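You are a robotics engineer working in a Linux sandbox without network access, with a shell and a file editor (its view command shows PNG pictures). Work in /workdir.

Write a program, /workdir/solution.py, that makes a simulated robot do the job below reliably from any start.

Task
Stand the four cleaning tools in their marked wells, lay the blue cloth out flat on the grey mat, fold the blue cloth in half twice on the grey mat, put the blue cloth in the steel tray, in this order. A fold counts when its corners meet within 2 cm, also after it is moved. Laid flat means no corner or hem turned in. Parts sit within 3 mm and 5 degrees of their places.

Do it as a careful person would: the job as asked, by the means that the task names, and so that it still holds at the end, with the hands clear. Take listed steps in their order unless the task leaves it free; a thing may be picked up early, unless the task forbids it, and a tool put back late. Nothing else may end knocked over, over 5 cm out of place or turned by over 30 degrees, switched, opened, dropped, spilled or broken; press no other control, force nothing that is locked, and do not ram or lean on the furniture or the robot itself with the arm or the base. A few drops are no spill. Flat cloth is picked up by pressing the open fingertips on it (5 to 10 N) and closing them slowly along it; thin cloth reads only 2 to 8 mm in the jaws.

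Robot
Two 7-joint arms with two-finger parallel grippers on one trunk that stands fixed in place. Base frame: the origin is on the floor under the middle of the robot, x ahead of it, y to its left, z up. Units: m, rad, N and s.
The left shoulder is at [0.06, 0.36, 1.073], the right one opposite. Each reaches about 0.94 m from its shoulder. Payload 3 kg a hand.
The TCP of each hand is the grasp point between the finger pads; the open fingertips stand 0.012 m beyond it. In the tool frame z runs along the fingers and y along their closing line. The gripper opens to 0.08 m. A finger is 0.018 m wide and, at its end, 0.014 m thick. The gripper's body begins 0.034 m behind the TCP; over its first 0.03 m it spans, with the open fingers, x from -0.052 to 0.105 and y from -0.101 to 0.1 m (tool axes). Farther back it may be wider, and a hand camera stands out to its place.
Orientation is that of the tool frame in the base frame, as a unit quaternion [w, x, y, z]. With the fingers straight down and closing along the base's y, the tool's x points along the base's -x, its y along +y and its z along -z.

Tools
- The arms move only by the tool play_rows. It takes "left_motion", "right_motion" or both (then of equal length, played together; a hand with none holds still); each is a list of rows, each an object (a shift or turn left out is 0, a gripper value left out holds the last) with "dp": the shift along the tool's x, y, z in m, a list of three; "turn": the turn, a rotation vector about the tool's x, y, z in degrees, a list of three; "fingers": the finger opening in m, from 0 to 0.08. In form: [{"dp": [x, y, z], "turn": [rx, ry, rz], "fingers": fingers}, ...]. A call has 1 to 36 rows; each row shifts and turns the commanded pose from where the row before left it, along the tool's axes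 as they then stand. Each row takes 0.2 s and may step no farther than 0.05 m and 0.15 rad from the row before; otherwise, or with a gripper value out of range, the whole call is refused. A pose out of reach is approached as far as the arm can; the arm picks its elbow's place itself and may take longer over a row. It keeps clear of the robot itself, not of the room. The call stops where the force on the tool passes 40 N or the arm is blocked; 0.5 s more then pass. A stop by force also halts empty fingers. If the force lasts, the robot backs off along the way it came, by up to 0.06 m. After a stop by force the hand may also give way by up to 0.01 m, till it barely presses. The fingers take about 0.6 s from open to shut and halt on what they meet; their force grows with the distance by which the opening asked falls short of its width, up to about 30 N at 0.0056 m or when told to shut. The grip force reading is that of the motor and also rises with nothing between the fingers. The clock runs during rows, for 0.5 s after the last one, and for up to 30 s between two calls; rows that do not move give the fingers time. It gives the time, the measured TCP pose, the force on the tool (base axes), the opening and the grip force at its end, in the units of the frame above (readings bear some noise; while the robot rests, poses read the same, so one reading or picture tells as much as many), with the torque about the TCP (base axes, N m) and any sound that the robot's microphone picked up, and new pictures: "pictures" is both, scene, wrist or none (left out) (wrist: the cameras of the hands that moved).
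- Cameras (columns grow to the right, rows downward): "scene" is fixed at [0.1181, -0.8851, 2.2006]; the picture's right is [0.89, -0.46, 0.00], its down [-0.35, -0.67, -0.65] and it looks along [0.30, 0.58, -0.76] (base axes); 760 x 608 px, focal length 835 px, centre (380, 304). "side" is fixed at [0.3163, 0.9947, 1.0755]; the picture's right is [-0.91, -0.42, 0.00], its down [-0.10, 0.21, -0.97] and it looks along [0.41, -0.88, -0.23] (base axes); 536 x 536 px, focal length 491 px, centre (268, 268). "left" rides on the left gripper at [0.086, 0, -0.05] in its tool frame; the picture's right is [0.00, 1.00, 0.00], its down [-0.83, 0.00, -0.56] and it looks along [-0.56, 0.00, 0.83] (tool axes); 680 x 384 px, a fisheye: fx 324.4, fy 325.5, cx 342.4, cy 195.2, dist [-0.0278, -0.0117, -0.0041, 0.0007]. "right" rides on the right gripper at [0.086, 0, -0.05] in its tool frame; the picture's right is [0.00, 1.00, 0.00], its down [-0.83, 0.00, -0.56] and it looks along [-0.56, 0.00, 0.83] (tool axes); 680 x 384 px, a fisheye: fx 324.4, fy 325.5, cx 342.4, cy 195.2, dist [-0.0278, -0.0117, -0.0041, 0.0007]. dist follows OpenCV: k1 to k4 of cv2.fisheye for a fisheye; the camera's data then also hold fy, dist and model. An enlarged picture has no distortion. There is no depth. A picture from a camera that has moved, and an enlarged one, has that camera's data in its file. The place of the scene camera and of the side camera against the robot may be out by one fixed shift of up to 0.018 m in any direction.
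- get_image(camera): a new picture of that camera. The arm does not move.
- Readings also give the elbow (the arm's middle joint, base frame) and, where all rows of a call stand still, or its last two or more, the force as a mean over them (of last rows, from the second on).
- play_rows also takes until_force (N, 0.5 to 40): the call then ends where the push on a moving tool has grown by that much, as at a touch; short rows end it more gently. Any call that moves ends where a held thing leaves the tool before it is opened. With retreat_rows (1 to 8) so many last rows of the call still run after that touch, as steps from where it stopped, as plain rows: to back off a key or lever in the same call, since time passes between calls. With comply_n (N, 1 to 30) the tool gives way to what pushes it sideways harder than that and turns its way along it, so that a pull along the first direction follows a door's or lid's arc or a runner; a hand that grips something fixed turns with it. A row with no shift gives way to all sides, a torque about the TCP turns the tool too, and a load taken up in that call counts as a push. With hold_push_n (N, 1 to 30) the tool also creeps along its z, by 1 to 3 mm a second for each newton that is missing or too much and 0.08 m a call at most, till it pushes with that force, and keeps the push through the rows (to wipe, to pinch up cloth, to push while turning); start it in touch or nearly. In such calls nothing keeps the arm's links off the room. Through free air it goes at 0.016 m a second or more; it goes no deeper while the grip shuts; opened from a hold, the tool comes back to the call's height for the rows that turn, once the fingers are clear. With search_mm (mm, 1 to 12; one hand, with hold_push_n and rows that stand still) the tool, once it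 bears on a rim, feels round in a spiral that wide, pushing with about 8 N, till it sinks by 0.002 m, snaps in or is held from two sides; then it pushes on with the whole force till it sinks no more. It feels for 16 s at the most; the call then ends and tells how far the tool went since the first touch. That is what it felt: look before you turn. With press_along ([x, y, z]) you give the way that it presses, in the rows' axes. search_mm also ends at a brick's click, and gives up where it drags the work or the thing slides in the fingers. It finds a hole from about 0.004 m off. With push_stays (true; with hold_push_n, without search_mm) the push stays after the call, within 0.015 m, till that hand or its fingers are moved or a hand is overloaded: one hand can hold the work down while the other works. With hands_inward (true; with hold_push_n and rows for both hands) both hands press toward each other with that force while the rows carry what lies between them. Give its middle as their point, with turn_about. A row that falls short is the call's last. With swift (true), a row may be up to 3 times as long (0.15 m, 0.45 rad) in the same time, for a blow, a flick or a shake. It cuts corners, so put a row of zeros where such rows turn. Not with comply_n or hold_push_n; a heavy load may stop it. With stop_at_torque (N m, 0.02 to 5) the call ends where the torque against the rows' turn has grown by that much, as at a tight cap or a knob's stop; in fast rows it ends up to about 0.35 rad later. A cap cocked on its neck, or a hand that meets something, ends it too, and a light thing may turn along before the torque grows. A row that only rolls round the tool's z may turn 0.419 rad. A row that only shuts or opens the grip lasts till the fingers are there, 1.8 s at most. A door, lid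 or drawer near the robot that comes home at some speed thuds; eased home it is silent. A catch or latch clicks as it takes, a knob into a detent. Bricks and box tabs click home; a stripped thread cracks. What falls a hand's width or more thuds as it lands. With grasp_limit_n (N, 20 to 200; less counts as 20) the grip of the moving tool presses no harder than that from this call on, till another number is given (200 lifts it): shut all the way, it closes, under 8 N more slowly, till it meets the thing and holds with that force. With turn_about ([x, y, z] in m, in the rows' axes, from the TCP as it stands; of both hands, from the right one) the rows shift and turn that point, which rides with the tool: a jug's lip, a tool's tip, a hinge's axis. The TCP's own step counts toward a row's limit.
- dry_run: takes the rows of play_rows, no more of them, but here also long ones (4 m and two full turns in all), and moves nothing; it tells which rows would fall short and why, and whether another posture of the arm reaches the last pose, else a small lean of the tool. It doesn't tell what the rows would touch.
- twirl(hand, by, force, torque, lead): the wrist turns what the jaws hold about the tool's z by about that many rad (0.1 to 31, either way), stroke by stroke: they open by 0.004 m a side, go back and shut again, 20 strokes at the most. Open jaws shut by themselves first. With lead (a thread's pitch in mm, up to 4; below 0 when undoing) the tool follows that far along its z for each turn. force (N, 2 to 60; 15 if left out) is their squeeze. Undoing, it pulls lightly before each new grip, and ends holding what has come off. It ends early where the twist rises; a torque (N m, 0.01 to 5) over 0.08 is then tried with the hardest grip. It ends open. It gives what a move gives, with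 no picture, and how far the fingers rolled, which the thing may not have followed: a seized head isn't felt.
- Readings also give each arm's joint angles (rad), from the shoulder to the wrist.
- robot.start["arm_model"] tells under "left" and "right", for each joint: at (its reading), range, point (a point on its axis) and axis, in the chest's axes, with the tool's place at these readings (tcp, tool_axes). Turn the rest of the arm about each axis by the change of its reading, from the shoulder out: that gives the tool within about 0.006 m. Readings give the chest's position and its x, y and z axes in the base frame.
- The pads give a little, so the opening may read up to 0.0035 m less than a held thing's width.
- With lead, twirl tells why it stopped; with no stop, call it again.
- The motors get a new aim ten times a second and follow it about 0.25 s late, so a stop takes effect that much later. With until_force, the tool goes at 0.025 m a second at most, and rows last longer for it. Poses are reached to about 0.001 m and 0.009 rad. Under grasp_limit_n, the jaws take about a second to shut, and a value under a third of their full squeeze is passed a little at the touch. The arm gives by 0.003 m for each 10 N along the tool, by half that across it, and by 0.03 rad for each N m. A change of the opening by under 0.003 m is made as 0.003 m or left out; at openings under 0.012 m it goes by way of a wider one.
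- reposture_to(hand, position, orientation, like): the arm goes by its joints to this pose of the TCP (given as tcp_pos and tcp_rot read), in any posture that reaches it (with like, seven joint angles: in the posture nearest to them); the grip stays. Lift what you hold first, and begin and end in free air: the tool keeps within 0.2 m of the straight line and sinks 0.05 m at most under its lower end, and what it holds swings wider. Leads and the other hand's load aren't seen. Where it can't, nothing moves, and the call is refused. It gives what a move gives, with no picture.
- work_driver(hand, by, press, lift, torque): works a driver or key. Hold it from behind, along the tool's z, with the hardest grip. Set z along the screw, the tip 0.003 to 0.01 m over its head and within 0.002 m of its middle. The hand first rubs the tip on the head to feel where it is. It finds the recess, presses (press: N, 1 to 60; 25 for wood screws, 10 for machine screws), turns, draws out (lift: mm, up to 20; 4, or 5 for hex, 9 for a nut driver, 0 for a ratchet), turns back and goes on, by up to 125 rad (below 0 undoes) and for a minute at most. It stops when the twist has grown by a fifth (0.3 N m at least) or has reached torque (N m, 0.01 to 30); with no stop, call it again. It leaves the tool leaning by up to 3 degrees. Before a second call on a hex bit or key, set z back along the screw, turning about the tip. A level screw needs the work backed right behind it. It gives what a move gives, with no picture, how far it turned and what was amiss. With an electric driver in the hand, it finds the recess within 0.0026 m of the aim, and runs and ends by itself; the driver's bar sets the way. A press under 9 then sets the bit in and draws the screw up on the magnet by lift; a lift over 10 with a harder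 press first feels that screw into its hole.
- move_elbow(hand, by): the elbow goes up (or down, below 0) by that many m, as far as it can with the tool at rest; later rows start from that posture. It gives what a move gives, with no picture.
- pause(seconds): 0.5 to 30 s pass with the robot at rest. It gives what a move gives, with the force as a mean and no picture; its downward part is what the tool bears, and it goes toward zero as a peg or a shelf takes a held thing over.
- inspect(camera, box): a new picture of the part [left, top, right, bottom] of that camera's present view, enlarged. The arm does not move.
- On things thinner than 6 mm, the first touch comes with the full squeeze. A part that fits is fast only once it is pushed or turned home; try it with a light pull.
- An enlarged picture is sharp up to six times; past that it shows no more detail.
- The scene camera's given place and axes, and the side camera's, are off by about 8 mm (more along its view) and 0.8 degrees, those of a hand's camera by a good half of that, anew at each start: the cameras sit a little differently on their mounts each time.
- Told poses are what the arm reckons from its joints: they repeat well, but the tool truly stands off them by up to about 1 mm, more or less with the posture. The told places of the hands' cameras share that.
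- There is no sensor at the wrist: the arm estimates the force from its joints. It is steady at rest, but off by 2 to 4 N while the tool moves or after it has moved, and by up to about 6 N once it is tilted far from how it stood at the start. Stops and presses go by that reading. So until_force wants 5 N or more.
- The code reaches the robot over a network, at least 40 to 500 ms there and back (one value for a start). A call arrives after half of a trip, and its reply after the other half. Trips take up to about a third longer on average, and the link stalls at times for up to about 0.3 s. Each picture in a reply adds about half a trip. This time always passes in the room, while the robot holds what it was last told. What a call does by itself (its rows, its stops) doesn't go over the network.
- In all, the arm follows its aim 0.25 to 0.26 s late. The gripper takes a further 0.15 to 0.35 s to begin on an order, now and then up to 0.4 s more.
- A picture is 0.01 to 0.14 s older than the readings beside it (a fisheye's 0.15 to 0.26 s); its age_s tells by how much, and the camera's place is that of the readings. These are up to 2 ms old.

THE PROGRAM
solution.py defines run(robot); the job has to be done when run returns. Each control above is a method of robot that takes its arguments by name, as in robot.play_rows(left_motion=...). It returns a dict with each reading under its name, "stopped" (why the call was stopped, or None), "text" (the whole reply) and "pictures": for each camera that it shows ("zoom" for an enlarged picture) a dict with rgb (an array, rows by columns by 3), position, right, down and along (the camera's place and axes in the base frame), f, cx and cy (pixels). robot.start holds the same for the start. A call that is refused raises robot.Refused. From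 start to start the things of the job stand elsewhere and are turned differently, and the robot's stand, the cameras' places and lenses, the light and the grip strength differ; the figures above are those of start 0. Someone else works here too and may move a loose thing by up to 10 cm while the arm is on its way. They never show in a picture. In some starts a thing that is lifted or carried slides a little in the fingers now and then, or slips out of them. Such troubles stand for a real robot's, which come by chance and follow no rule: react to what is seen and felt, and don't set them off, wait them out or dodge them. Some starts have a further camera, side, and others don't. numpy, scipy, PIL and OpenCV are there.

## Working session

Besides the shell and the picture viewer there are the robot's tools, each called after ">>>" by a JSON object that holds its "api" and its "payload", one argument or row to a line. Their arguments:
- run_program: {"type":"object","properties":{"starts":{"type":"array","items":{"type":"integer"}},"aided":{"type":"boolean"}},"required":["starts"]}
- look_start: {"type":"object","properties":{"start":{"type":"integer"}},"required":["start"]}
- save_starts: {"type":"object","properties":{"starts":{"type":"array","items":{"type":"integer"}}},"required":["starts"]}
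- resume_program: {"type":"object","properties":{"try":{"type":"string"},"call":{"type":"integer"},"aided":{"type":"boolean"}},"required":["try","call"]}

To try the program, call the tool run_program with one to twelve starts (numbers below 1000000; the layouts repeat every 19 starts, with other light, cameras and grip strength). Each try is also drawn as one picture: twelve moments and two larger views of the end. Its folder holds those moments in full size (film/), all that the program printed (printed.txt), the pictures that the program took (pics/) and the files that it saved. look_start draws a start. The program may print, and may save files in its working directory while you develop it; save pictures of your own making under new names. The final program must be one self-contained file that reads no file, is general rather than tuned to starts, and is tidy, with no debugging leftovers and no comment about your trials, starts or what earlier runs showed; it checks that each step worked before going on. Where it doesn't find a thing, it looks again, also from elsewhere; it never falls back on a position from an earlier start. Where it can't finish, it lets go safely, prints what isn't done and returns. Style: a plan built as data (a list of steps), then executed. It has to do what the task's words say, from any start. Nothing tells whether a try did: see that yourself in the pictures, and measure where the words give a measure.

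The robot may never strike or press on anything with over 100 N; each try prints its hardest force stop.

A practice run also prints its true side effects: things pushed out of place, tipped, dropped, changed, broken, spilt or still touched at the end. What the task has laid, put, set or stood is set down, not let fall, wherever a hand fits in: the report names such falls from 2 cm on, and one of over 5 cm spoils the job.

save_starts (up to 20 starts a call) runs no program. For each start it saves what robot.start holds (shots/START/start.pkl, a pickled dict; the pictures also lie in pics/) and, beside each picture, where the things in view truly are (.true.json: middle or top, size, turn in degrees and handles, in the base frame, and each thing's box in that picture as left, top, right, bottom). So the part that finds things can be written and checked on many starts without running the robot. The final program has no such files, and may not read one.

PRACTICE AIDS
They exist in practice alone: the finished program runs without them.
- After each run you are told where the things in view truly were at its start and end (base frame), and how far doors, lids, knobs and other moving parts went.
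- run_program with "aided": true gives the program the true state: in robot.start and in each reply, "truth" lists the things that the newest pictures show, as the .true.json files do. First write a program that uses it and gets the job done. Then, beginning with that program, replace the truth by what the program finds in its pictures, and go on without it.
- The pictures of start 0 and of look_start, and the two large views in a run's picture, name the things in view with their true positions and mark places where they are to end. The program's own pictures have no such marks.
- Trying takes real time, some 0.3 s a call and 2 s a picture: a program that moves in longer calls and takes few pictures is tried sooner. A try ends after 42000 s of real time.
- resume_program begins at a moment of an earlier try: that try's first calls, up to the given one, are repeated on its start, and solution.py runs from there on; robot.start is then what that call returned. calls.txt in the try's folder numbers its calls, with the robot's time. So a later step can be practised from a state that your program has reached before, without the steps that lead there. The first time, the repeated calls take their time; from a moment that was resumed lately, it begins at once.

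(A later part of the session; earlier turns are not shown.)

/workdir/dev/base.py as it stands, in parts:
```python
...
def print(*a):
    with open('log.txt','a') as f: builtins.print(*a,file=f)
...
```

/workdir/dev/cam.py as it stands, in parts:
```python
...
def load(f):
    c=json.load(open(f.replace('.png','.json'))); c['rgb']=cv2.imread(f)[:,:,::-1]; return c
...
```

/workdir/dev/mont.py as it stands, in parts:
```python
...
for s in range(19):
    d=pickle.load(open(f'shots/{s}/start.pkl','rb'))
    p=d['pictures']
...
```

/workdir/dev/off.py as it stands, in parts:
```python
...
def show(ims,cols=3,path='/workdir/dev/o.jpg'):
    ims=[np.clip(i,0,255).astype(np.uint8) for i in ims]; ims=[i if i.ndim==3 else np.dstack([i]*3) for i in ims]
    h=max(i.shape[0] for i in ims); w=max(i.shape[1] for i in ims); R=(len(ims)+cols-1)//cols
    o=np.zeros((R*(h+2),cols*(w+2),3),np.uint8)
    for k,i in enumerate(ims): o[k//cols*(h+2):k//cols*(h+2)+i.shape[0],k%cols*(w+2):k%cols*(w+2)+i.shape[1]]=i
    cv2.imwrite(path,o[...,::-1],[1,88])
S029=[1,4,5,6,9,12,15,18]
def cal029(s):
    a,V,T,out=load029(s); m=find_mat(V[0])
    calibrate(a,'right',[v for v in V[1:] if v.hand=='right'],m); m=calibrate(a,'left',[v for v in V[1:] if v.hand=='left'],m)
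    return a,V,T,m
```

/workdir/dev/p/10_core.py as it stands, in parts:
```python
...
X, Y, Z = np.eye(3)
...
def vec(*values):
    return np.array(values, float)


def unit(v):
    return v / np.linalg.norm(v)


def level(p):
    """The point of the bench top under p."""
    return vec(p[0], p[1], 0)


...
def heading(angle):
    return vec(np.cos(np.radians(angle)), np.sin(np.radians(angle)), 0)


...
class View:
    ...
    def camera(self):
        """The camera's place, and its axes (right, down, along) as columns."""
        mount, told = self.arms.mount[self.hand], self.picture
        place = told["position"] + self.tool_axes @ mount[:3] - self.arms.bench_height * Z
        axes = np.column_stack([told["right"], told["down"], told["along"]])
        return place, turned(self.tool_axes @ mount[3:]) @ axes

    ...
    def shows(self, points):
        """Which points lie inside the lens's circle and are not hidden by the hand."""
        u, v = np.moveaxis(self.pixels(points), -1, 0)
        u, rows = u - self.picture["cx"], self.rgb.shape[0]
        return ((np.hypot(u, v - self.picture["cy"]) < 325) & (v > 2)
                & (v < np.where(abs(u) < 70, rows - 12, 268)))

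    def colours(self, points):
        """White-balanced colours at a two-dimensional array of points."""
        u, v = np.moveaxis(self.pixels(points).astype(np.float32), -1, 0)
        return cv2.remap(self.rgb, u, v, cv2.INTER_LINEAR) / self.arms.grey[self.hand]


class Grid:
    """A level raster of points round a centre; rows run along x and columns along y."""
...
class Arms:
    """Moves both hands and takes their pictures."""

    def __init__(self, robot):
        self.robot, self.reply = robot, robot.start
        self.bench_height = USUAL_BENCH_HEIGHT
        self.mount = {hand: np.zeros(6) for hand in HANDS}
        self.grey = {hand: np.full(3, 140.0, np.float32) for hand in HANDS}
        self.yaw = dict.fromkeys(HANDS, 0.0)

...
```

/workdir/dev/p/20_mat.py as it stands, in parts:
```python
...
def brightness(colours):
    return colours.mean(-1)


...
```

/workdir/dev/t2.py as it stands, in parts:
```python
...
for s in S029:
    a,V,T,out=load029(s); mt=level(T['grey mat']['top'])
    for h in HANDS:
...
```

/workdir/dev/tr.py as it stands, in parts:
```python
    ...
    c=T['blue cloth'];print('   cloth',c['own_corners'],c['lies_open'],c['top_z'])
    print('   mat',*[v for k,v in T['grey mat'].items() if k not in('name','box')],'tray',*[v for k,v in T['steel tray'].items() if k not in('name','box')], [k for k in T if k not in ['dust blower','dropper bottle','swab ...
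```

View /workdir/dev/o.jpg

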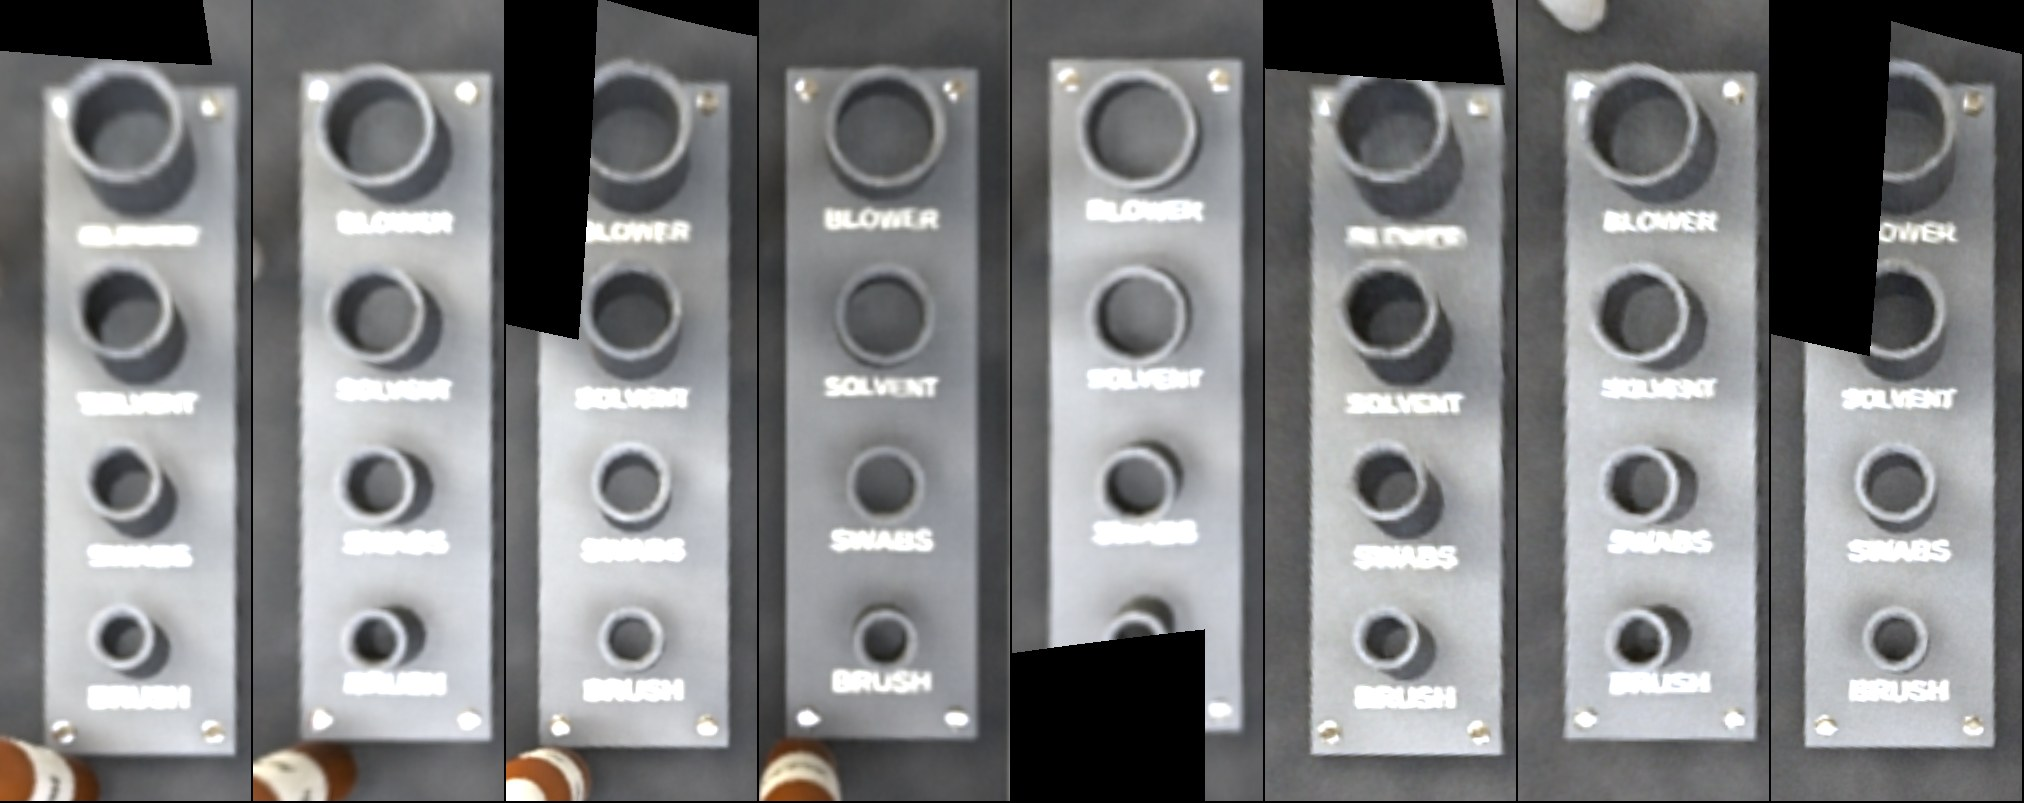

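```bash
cd /workdir && python3 - <<'E'
exec(open('/workdir/dev/off.py').read())
from scipy.optimize import minimize
ang=np.arange(0,360,7.5); N=np.array([heading(t) for t in ang])
def ridge(v,c,r):
    P=c+np.array([r-.003,r,r+.003])[:,None,None]*N
    if not v.shows(P).all(): return np.nan
    b=np.log(brightness(v.colours(P))+.02); return np.mean(np.clip(b[1]-b[0],-.4,.4)+np.clip(b[1]-b[2],-.4,.4))
for s in S029:
    a,V,T,m=cal029(s); o=[]
    for x,r in ((-.096,.011),(-.034,.014),(.035,.018),(.109,.022)):
        f=lambda p:-np.nanmean([ridge(v,m+p[:3]/1e3,p[3]/1e3) for v in V[1:6]])
        p0=vec(x,.23,.02,r)*1e3
        p=minimize(f,p0,method='Nelder-Mead',options=dict(initial_simplex=np.vstack([p0,p0+np.eye(4)]),xatol=.02)).x
        per=[]
        for v in V[1:6]:
            if np.isnan(ridge(v,m+p[:3]/1e3,p[3]/1e3)): continue
            q=minimize(lambda q:-ridge(v,m+vec(*q,p[2])/1e3,p[3]/1e3),p[:2],method='Nelder-Mead',options=dict(initial_simplex=np.vstack([p[:2],p[:2]+.7*np.eye(2)]),xatol=.02)).x; per.append(q-p[:2])
        o.append(f'{np.round(p,1)} s{-f(p):.2f} sd{np.round(np.std(per,0),1)}')
    print(s,' '.join(o))
E
```

```text
1 [-95.7 230.2  23.8  11.2] s0.56 sd[0.2 0.3] [-34.  230.2  23.4  14.1] s0.55 sd[0.3 0.4] [ 33.8 230.   23.5  18.1] s0.57 sd[0.2 0.4] [107.9 230.4  22.9  22.2] s0.62 sd[0.3 0.2]
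4 [-95.6 230.1  23.9  11.2] s0.58 sd[0.  0.1] [-34.  230.1  24.3  14.2] s0.56 sd[0.2 0.1] [ 33.7 229.9  24.4  18.1] s0.57 sd[0.1 0.1] [108.1 230.2  23.4  22.2] s0.66 sd[0.1 0.2]
5 [-95.8 230.   24.   11.3] s0.59 sd[0.1 0.1] [-33.9 230.   24.3  14.3] s0.55 sd[0.2 0.2] [ 34.  230.2  23.7  18.2] s0.60 sd[0.1 0.2] [107.9 230.3  23.8  22. ] s0.64 sd[0.1 0.1]
6 [-95.6 230.2  23.9  11.1] s0.59 sd[0.2 0.3] [-33.9 230.2  23.5  14.2] s0.59 sd[0.1 0.3] [ 33.9 230.1  23.9  18.2] s0.61 sd[0.1 0.1] [107.9 230.1  24.1  22.2] s0.68 sd[0.1 0.1]
9 [-95.8 230.2  23.9  11.3] s0.61 sd[0.1 0.2] [-33.9 230.2  24.6  14.2] s0.60 sd[0.4 0.1] [ 34.2 230.3  23.5  18.2] s0.63 sd[0.1 0.2] [108.3 230.2  23.6  22.2] s0.68 sd[0.2 0.1]
12 [-95.7 230.2  24.2  11.2] s0.63 sd[0.1 0.2] [-34.1 230.1  23.7  14.3] s0.59 sd[0.3 0.2] [ 33.9 230.3  24.5  18.3] s0.60 sd[0.3 0.2] [108.1 230.3  23.5  22.3] s0.67 sd[0.2 0.1]
15 [-96.  229.8  24.4  11.2] s0.57 sd[0.2 0.2] [-34.5 229.8  24.9  14.1] s0.56 sd[0.1 0.3] [ 33.7 230.   23.8  18.1] s0.58 sd[0.2 0.2] [107.5 230.   24.   22.1] s0.62 sd[0.2 0.2]
18 [-95.8 229.9  23.8  11.1] s0.52 sd[0.3 0.1] [-34.2 229.9  24.3  14.1] s0.52 sd[0.1 0.1] [ 33.7 230.   23.6  18. ] s0.52 sd[0.1 0.1] [107.5 230.   23.5  22. ] s0.57 sd[0.2 0.1]
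```

```bash
cd /workdir && python3 - <<'E'
exec(open('/workdir/dev/off.py').read())
ims=[]
for name in ('dust blower','dropper bottle','swab tube','lens brush'):
    row=[]
    for s in S029:
        a,V,T,m=cal029(s); f=level(T[name]['centre']); k=0
        for v in [V[2],V[3],V[1],V[5]]:
            c=v.camera()[0]; t=unit(level(c-f)); sd=np.cross(Z,t)
            hh,uu=np.mgrid[.13:-.03:-.0006,-.035:.035:.0006]; P=f+hh[...,None]*Z+uu[...,None]*sd
            if v.shows(P).mean()>.97 and k<2: row.append(v.colours(P)*170); k+=1
    ims+= (row+[row[0]*0]*16)[:16]
show(ims,16)
E
```

```text
(no output)
```

View /workdir/dev/o.jpg

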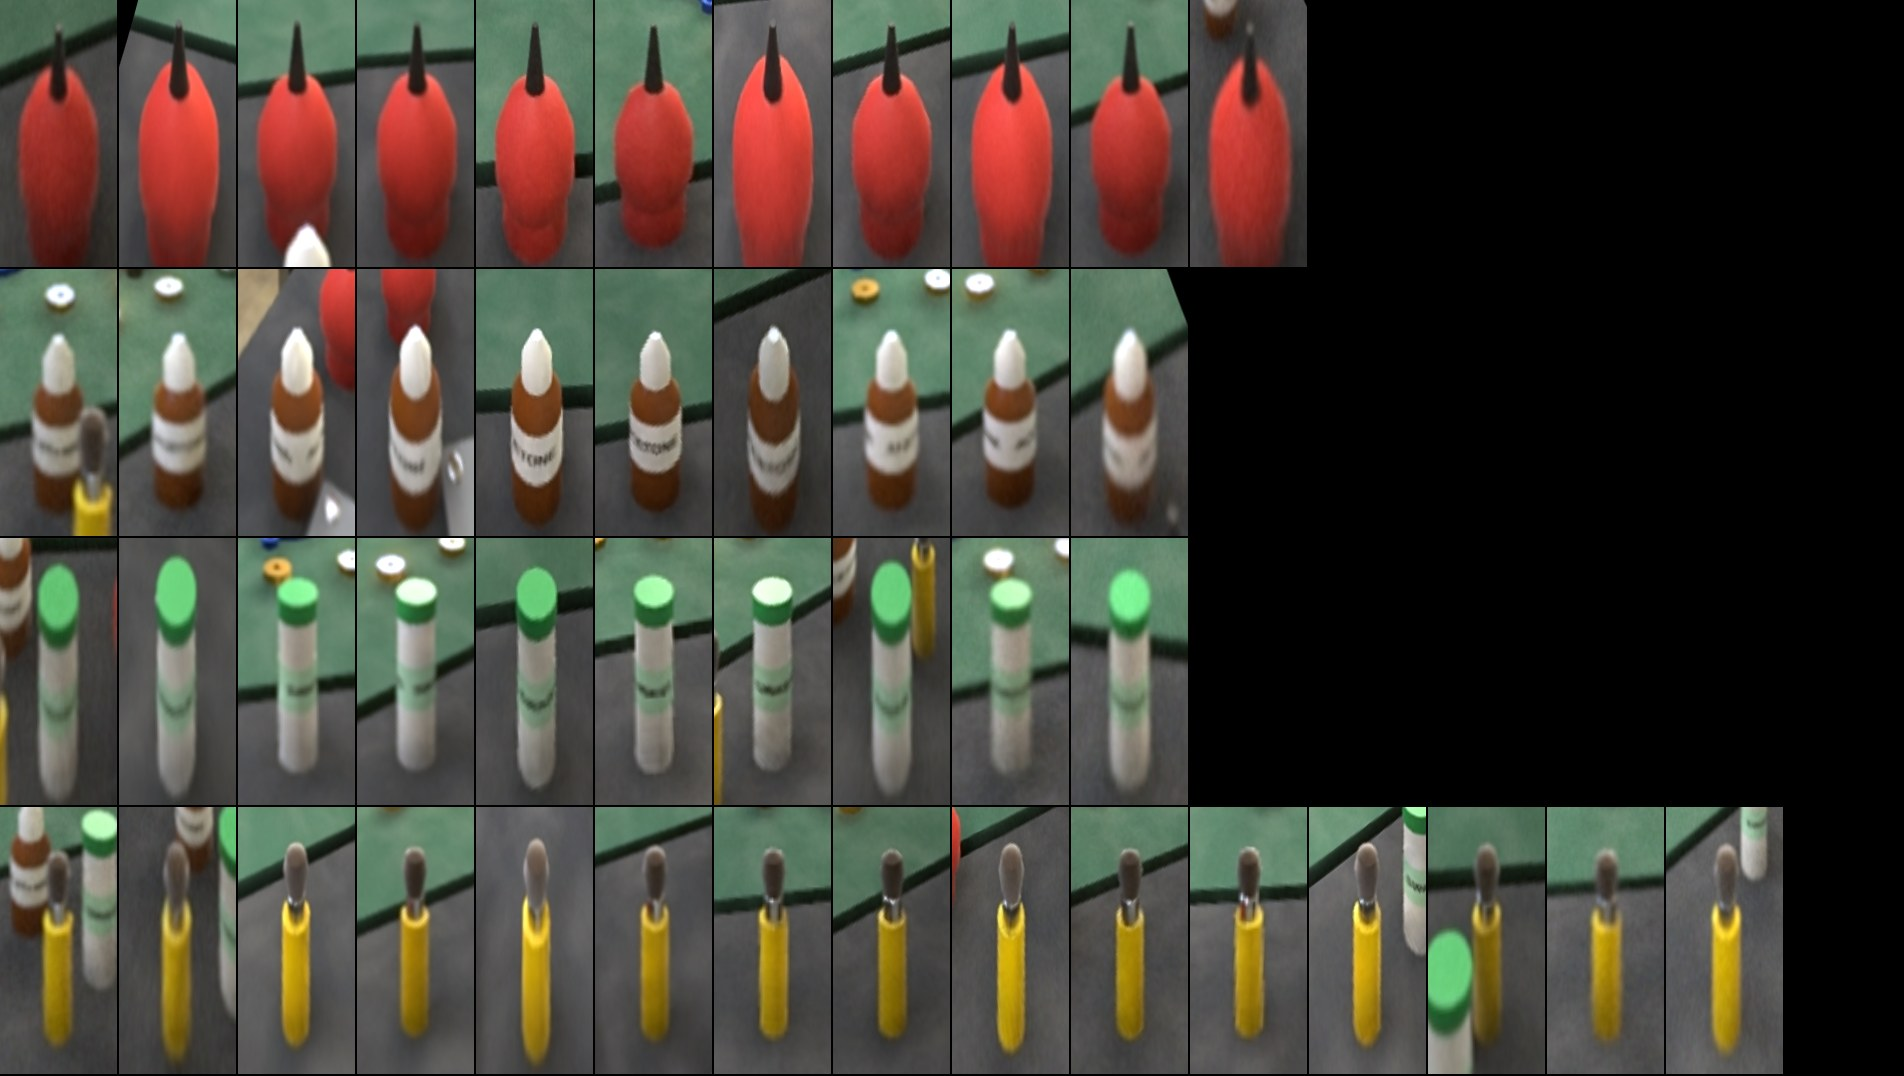

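```bash
cd /workdir && python3 - <<'E'
exec(open('/workdir/dev/off.py').read())
B={'dust blower':[(.009,.019),(.04,.0235),(.065,.019),(.095,.004)],'dropper bottle':[(.01,.015),(.026,.015),(.044,.015),(.055,.015),(.071,.009)],'swab tube':[(.012,.011),(.037,.011),(.055,.011),(.068,.011),(.09,.012)],'lens brush':[(.01,.008),(.05,.008),(.07,.005),(.09,.007)]}
C={s:cal029(s) for s in S029}
for name,bs in B.items():
  for h,r in bs:
    o=[]
    for s in S029:
        a,V,T,m=C[s]; f=level(T[name]['centre'])
        for v in V[:6]:
            c=v.camera()[0]; t=unit(level(c-f)); sd=np.cross(Z,t)
            P=np.array([[f+h*Z+r*(np.cos(q)*t+np.sin(q)*sd) for q in (-.6,0,.6)]])
            if v.shows(P).all(): o+=list(v.colours(P)[0])
    o=np.array(o); ch=o/o.sum(1,keepdims=True)
    print(name,h,len(o),'chroma',np.percentile(ch,[15,50,85],axis=0).T.round(2).tolist(),'bright',np.percentile(o.mean(1),[5,15,50,85]).round(2))
for nm,off in (('bench',vec(-.1,.3,0)),('green',vec(-.15,.55,0)),('plate',vec(0,.258,.004))):
    o=np.array([v.colours((C[s][3]+off)[None,None])[0,0] for s in S029 for v in C[s][1][:6] if v.shows(C[s][3]+off)]); ch=o/o.sum(1,keepdims=True)
    print(nm,len(o),'chroma',np.percentile(ch,[15,50,85],axis=0).T.round(2).tolist(),'bright',np.percentile(o.mean(1),[5,15,50,85]).round(2))
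E
```

```text
dust blower 0.009 123 chroma [[0.6, 0.65, 0.68], [0.18, 0.19, 0.22], [0.14, 0.16, 0.19]] bright [0.2  0.23 0.29 0.35]
dust blower 0.04 117 chroma [[0.61, 0.64, 0.66], [0.19, 0.2, 0.21], [0.15, 0.16, 0.18]] bright [0.3  0.33 0.38 0.43]
dust blower 0.065 108 chroma [[0.63, 0.64, 0.66], [0.19, 0.19, 0.2], [0.15, 0.16, 0.18]] bright [0.43 0.5  0.59 0.66]
dust blower 0.095 99 chroma [[0.35, 0.38, 0.44], [0.3, 0.33, 0.35], [0.26, 0.29, 0.3]] bright [0.14 0.17 0.2  0.25]
dropper bottle 0.01 114 chroma [[0.52, 0.59, 0.62], [0.3, 0.3, 0.31], [0.08, 0.1, 0.17]] bright [0.14 0.16 0.2  0.25]
dropper bottle 0.026 108 chroma [[0.34, 0.35, 0.36], [0.33, 0.33, 0.34], [0.3, 0.32, 0.33]] bright [0.61 0.68 0.86 1.06]
dropper bottle 0.044 108 chroma [[0.33, 0.34, 0.36], [0.33, 0.33, 0.34], [0.31, 0.32, 0.33]] bright [0.74 0.81 0.99 1.16]
dropper bottle 0.055 96 chroma [[0.51, 0.54, 0.57], [0.3, 0.31, 0.32], [0.13, 0.15, 0.18]] bright [0.24 0.29 0.34 0.41]
dropper bottle 0.071 84 chroma [[0.34, 0.35, 0.36], [0.33, 0.33, 0.34], [0.3, 0.32, 0.33]] bright [0.79 0.88 1.06 1.25]
swab tube 0.012 129 chroma [[0.34, 0.34, 0.36], [0.33, 0.34, 0.34], [0.31, 0.32, 0.33]] bright [0.51 0.55 0.68 0.86]
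swab tube 0.037 126 chroma [[0.31, 0.32, 0.33], [0.36, 0.37, 0.37], [0.3, 0.31, 0.33]] bright [0.59 0.63 0.75 0.97]
swab tube 0.055 120 chroma [[0.3, 0.31, 0.32], [0.37, 0.37, 0.38], [0.3, 0.31, 0.32]] bright [0.56 0.66 0.78 0.96]
swab tube 0.068 117 chroma [[0.34, 0.34, 0.35], [0.33, 0.34, 0.34], [0.31, 0.32, 0.33]] bright [0.69 0.76 0.89 1.11]
swab tube 0.09 102 chroma [[0.2, 0.22, 0.25], [0.47, 0.52, 0.53], [0.25, 0.27, 0.28]] bright [0.28 0.32 0.37 0.44]
lens brush 0.01 138 chroma [[0.47, 0.52, 0.54], [0.4, 0.42, 0.43], [0.03, 0.06, 0.13]] bright [0.34 0.39 0.47 0.57]
lens brush 0.05 135 chroma [[0.5, 0.53, 0.54], [0.41, 0.43, 0.44], [0.03, 0.05, 0.09]] bright [0.45 0.52 0.62 0.74]
lens brush 0.07 135 chroma [[0.37, 0.45, 0.49], [0.35, 0.38, 0.4], [0.11, 0.18, 0.28]] bright [0.34 0.4  0.5  0.65]
lens brush 0.09 132 chroma [[0.35, 0.37, 0.39], [0.33, 0.33, 0.35], [0.27, 0.29, 0.32]] bright [0.25 0.27 0.38 0.49]
bench 47 chroma [[0.33, 0.33, 0.35], [0.33, 0.33, 0.34], [0.32, 0.33, 0.34]] bright [0.32 0.34 0.45 0.5 ]
green 30 chroma [[0.28, 0.28, 0.28], [0.4, 0.4, 0.4], [0.32, 0.32, 0.32]] bright [0.54 0.58 0.64 0.69]
plate 48 chroma [[0.33, 0.33, 0.33], [0.33, 0.33, 0.33], [0.33, 0.34, 0.34]] bright [0.68 0.78 0.94 1.04]
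```

```bash
cd /workdir && cat > dev/p/30_tools.py <<'E'
# ---------------------------------------------------------------------------- finding tools and wells

@dataclass(frozen=True)
class Paint:
    """A colour by its shares of red, green and blue, and its range of brightness (mat = 1)."""
    shares: tuple
    spread: float
    darkest: float
    lightest: float

    def likeness(self, colours):
        light = brightness(colours) + 1e-6
        off = np.linalg.norm(colours / (3 * light[..., None]) - self.shares, axis=-1) / self.spread
        beyond = np.maximum(self.darkest / light, light / self.lightest).clip(1) - 1
        return np.exp(-off ** 4 - (beyond / 0.15) ** 2)


RED = Paint((0.64, 0.20, 0.16), 0.11, 0.18, 1.0)
BROWN = Paint((0.56, 0.31, 0.13), 0.10, 0.12, 0.6)
YELLOW = Paint((0.51, 0.42, 0.07), 0.12, 0.28, 1.3)
GREEN = Paint((0.22, 0.51, 0.27), 0.09, 0.22, 1.1)
MINT = Paint((0.31, 0.37, 0.32), 0.035, 0.55, 1.5)
WHITE = Paint((0.345, 0.335, 0.32), 0.04, 0.62, 2.5)
BLACK = Paint((0.37, 0.33, 0.30), 0.12, 0.01, 0.25)


@dataclass(frozen=True)
class Tool:
    """A turned part, as bands from its foot up: (top height, lower radius, upper radius, paint)."""
    name: str
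    bands: tuple
    grip: float         # height at which the fingers take it
    squeeze: float

    @property
    def length(self):
        return self.bands[-1][0]

    @property
    def foot_radius(self):
        return self.bands[0][1]

    def slices(self, step):
        """(height, radius, paint) all along the tool."""
        bottom = 0
        for top, lower, upper, paint in self.bands:
            count = int((top - bottom) / step) + 1
            for share in (np.arange(count) + 0.5) / count:
                yield bottom + share * (top - bottom), lower + share * (upper - lower), paint
            bottom = top

    def rings(self):
        """(height, radius) of the circles at which the paint changes."""
        yield 0, self.foot_radius
        for below, above in zip(self.bands, self.bands[1:]):
            if below[3] is not above[3] and below[2] <= above[1] + 0.0015:
                yield below[0], above[1]


TOOLS = (   # from the widest foot to the narrowest, like their wells
    Tool("dust blower", ((0.018, 0.019, 0.019, RED), (0.032, 0.019, 0.0235, RED), (0.051, 0.0235, 0.0235, RED),
                         (0.071, 0.0235, 0.016, RED), (0.077, 0.016, 0.007, RED), (0.115, 0.0057, 0.002, BLACK)),
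         0.0915, 30),
    Tool("dropper bottle", ((0.022, 0.015, 0.015, BROWN), (0.048, 0.015, 0.015, WHITE), (0.055, 0.015, 0.015, BROWN),
                            (0.063, 0.015, 0.009, BROWN), (0.078, 0.009, 0.009, WHITE), (0.090, 0.009, 0.002, WHITE)),
         0.077, 30),
    Tool("swab tube", ((0.033, 0.011, 0.011, WHITE), (0.059, 0.011, 0.011, MINT), (0.083, 0.011, 0.011, WHITE),
                       (0.098, 0.012, 0.012, GREEN)),
         0.090, 30),
    Tool("lens brush", ((0.064, 0.008, 0.008, YELLOW), (0.077, 0.0052, 0.0052, None), (0.103, 0.0073, 0.0073, None)),
         0.071, 30),
)
WELL_RIM = 0.024
WELL_FLOOR = 0.004
WELL_ROOM = 0.003       # from a tool's foot to the middle of its well's wall


@dataclass(frozen=True)
class Stance:
    """Where a tool's foot is and which way its top points; or many such guesses."""
    foot: np.ndarray
    axis: np.ndarray

    def __getitem__(self, index):
        return Stance(self.foot[index], self.axis[index])

    @staticmethod
    def all_of(feet, axes):
        feet, axes = np.broadcast_arrays(feet, axes)
        return Stance(feet.reshape(-1, 3), axes.reshape(-1, 3))

    def seen_from(self, view):
        """Unit vectors across the tool: toward the camera and sideways."""
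        side = unit(np.cross(self.axis, view.camera()[0] - self.foot))
        return np.cross(side, self.axis), side


def paint_match(view, tool, guesses):
    """How well the tool's paints show on each guess and not beside it; nan if out of sight."""
    front, side = guesses.seen_from(view)
    scores, in_sight = {}, []
    for height, radius, paint in tool.slices(0.009):
        if paint:
            middle = guesses.foot + height * guesses.axis
            points = np.stack([middle + radius * (0.87 * front + k * 0.5 * side) for k in (-1, 1)]
                              + [middle + k * (1.2 * radius + 0.005) * side for k in (-1, 1)], 1)
            like = paint.likeness(view.colours(points))
            scores.setdefault(paint, []).append(like[:, :2].mean(1) * (1 - 0.6 * like[:, 2:].mean(1)))
            in_sight.append(view.shows(middle))
    score = np.prod([np.mean(part, 0) + 0.05 for part in scores.values()], 0) ** (1 / len(scores))
    return np.where(np.all(in_sight, 0), score, np.nan)


def edge_match(view, tool, guesses, below=1.0):
    """How strongly the picture changes across each guess's outline, up to a height on the tool."""
    front, side = guesses.seen_from(view)
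    edges = [(height, radius * k * side, guesses.axis)
             for height, radius, _ in tool.slices(0.006) if height < below for k in (-1, 1)]
    for height, radius in tool.rings():
        for angle in np.radians(np.linspace(-60, 60, 9)) if height < below else ():
            outward = np.cos(angle) * front + np.sin(angle) * side
            edges.append((height, radius * outward, np.cross(guesses.axis, outward)))
    points = np.stack([guesses.foot + height * guesses.axis + out for height, out, _ in edges], 1)
    across = 0.0025 * np.cross(np.stack([along for *_, along in edges], 1), points - view.camera()[0])
    change = np.linalg.norm(view.colours(points + across) - view.colours(points - across), axis=-1)
    return (np.minimum(change, 0.7) * view.shows(points)).mean(1)


def fit_standing(views, tool, foot, reach=0.004):
    """The foot of an upright tool, from its outline near a first guess."""
    for step in (reach / 6, reach / 24):
        guesses = Stance.all_of(Grid(foot, 6 * step, 6 * step, step).points, Z)
        foot = guesses.foot[np.argmax(sum(edge_match(view, tool, guesses) for view in views))]
    return foot


def best_match(views, tool, guesses):
    """The guess that fits best, and how well; the worst of three or more views is excused."""
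    scores = np.sort([paint_match(view, tool, guesses) for view in views], 0)
    count = np.isfinite(scores).sum(0)
    scores[0, count > 2] = np.nan
    score = np.nansum(scores, 0) / np.maximum(count - (count > 2), min(2, len(views)))
    return guesses[np.argmax(score)], score.max()


def find_standing(views, tool, grid):
    stance, score = best_match(views, tool, Stance.all_of(grid.points, Z))
    clear = [view for view in views if paint_match(view, tool, stance[None])[0] > 0.4]
    return (Stance(fit_standing(clear, tool, stance.foot), Z) if clear else None), score
E
python3 - <<'E'
import re
p='/workdir/dev/p/10_core.py'; s=open(p).read()
s=s.replace("    return v / np.linalg.norm(v)\n","    return v / np.linalg.norm(v, axis=-1, keepdims=True)\n")
s=s.replace('''        """White-balanced colours at a two-dimensional array of points."""
        u, v = np.moveaxis(self.pixels(points).astype(np.float32), -1, 0)
        return cv2.remap(self.rgb, u, v, cv2.INTER_LINEAR) / self.arms.grey[self.hand]
''','''        """White-balanced colours at an array of points."""
        pixels = self.pixels(points).reshape(-1, 2)
        table = np.resize(pixels, (len(pixels) // 1000 + 1, 1000, 2)).astype(np.float32)
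        colours = cv2.remap(self.rgb, table, None, cv2.INTER_LINEAR).reshape(-1, 3)[:len(pixels)]
        return colours.reshape(points.shape) / self.arms.grey[self.hand]
''')
open(p,'w').write(s)
E
cat > dev/t3.py <<'E'
exec(open('/workdir/dev/off.py').read())
import time
for s in S029:
    a,V,T,m=cal029(s); o=[]; t=time.time()
    for tool in TOOLS:
        st,sc=find_standing(V[:6],tool,Grid(m+vec(.05,.33,0),.32,.2,.004)); tr=level(T[tool.name]['centre'])
        per=[paint_match(v,tool,Stance(tr[None],Z[None]))[0] for v in V[:6]]
        o.append(f"{tool.name[:4]} {sc:.2f} {None if st is None else np.round((st.foot-tr)[:2]*1e3,1)} {np.round(per,1)}")
    print(s,round(time.time()-t,1)); print('   '+'\n   '.join(o))
E
python3 dev/t3.py
```

```text
1 3.4
   dust 0.72 [ 0.2 -0.5] [0.5 nan nan nan 0.8 0.8]
   drop 0.80 [ 0.2 -0.2] [0.8 0.8 0.8 nan nan 0.6]
   swab 0.79 [-0.2 -0.7] [0.8 0.5 0.9 nan 0.8 0.8]
   lens 1.00 [-0.7 -0.9] [ 1.  1.  1. nan  1.  1.]
4 3.4
   dust 0.77 [0.3 1.3] [0.6 0.8 nan 0.9 0.8 nan]
   drop 0.72 [-0.3  1.5] [0.6 0.8 0.7 0.4 0.6 nan]
   swab 0.93 [-0.2  2. ] [0.8 0.8 nan nan 0.8 0.8]
   lens 1.02 [-0.2  1.3] [1.  1.  1.  0.9 0.9 1. ]
5 3.4
   dust 0.79 [0.9 1. ] [0.6 0.7 nan 0.7 0.7 nan]
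   drop 0.88 [0.9 1.3] [0.8 nan nan nan 0.8 0.9]
   swab 0.90 [1.  1.8] [0.6 0.7 0.7 0.8 nan 0.6]
   lens 1.02 [0.9 0.1] [ 1.  1.  1.  1.  1. nan]
6 3.1
   dust 0.95 [ 0.5 -0. ] [0.7 1.  nan nan 1.  nan]
   drop 0.97 [1.6 1.8] [0.8 0.9 nan 0.9 nan nan]
   swab 0.86 [1.5 0.6] [nan nan nan nan 0.6 0.7]
   lens 1.02 [0.5 0.5] [1.  1.  1.  1.  0.9 1. ]
9 4.3
   dust 0.95 [0.2 1. ] [0.8 0.9 nan 0.9 nan nan]
   drop 0.90 [1.6 1.1] [0.9 nan nan nan 0.7 0.8]
   swab 0.96 [0.6 0.5] [nan nan 0.9 nan 0.8 0.7]
   lens 1.00 [ 0.2 -0. ] [1.  1.  1.  1.  0.9 1. ]
12 3.7
   dust 0.83 [0.1 0.8] [0.8 0.9 nan 0.8 0.6 nan]
   drop 0.48 [2.1 0.4] [nan nan nan nan 0.9 nan]
   swab 0.86 [0.4 1.3] [0.7 0.7 0.7 nan 0.7 0.7]
   lens 0.98 [0.4 1.3] [1.  1.  1.  1.  0.8 1. ]
15 3.2
   dust 0.83 [0.9 0.8] [0.6 0.8 nan 0.8 nan nan]
   drop 0.87 [0.2 2. ] [0.8 0.8 0.8 0.8 nan 0.8]
   swab 0.92 [0.4 1.5] [0.8 0.8 0.8 nan 0.8 0.8]
   lens 0.79 [0.1 2.6] [0.5 0.5 0.  nan 0.7 0.9]
18 3.0
   dust 0.77 [ 0.7 -0.7] [0.4 nan nan nan 0.7 0.7]
   drop 0.82 [0.4 0.6] [0.6 nan nan nan 0.8 0.6]
   swab 0.81 [0.2 0.6] [0.8 0.7 0.7 nan nan 0.7]
   lens 0.95 [ 0.6 -0.6] [0.9 1.  1.  1.  0.9 1. ]
```

```bash
cd /workdir && python3 - <<'E'
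exec(open('/workdir/dev/off.py').read())
import json
ims=[]
for s in range(19):
    st=pickle.load(open(f'shots/{s}/start.pkl','rb')); p=st['pictures']['scene']
    T={t['name']:t for t in (lambda j: j if isinstance(j,list) else j.get('things',j))(json.load(open(glob.glob(f'shots/{s}/pics/*scene.true.json')[0])))}
    m=np.array(T['grey mat']['top']); g=Grid(vec(m[0]+.2,m[1]+.2,.74),.3,.42,.002).points
    d=g-p['position']; z=d@p['along']; u=p['cx']+p['f']*(d@p['right'])/z; v=p['cy']+p['f']*(d@p['down'])/z
    im=cv2.remap(np.asarray(p['rgb']),u.astype('f4'),v.astype('f4'),cv2.INTER_CUBIC)[::-1,::-1].copy()
    for k,t in T.items():
        if 'tilt' in t and k!='steel tray': cv2.circle(im,(int((m[1]+.62-t['centre'][1])/.002),int((m[0]+.5-t['centre'][0])/.002)),4,(0,255,255),1)
    cv2.putText(im,str(s),(3,18),0,.6,(255,255,0),2); ims.append(im)
show(ims,5)
E
```

```text
(no output)
```

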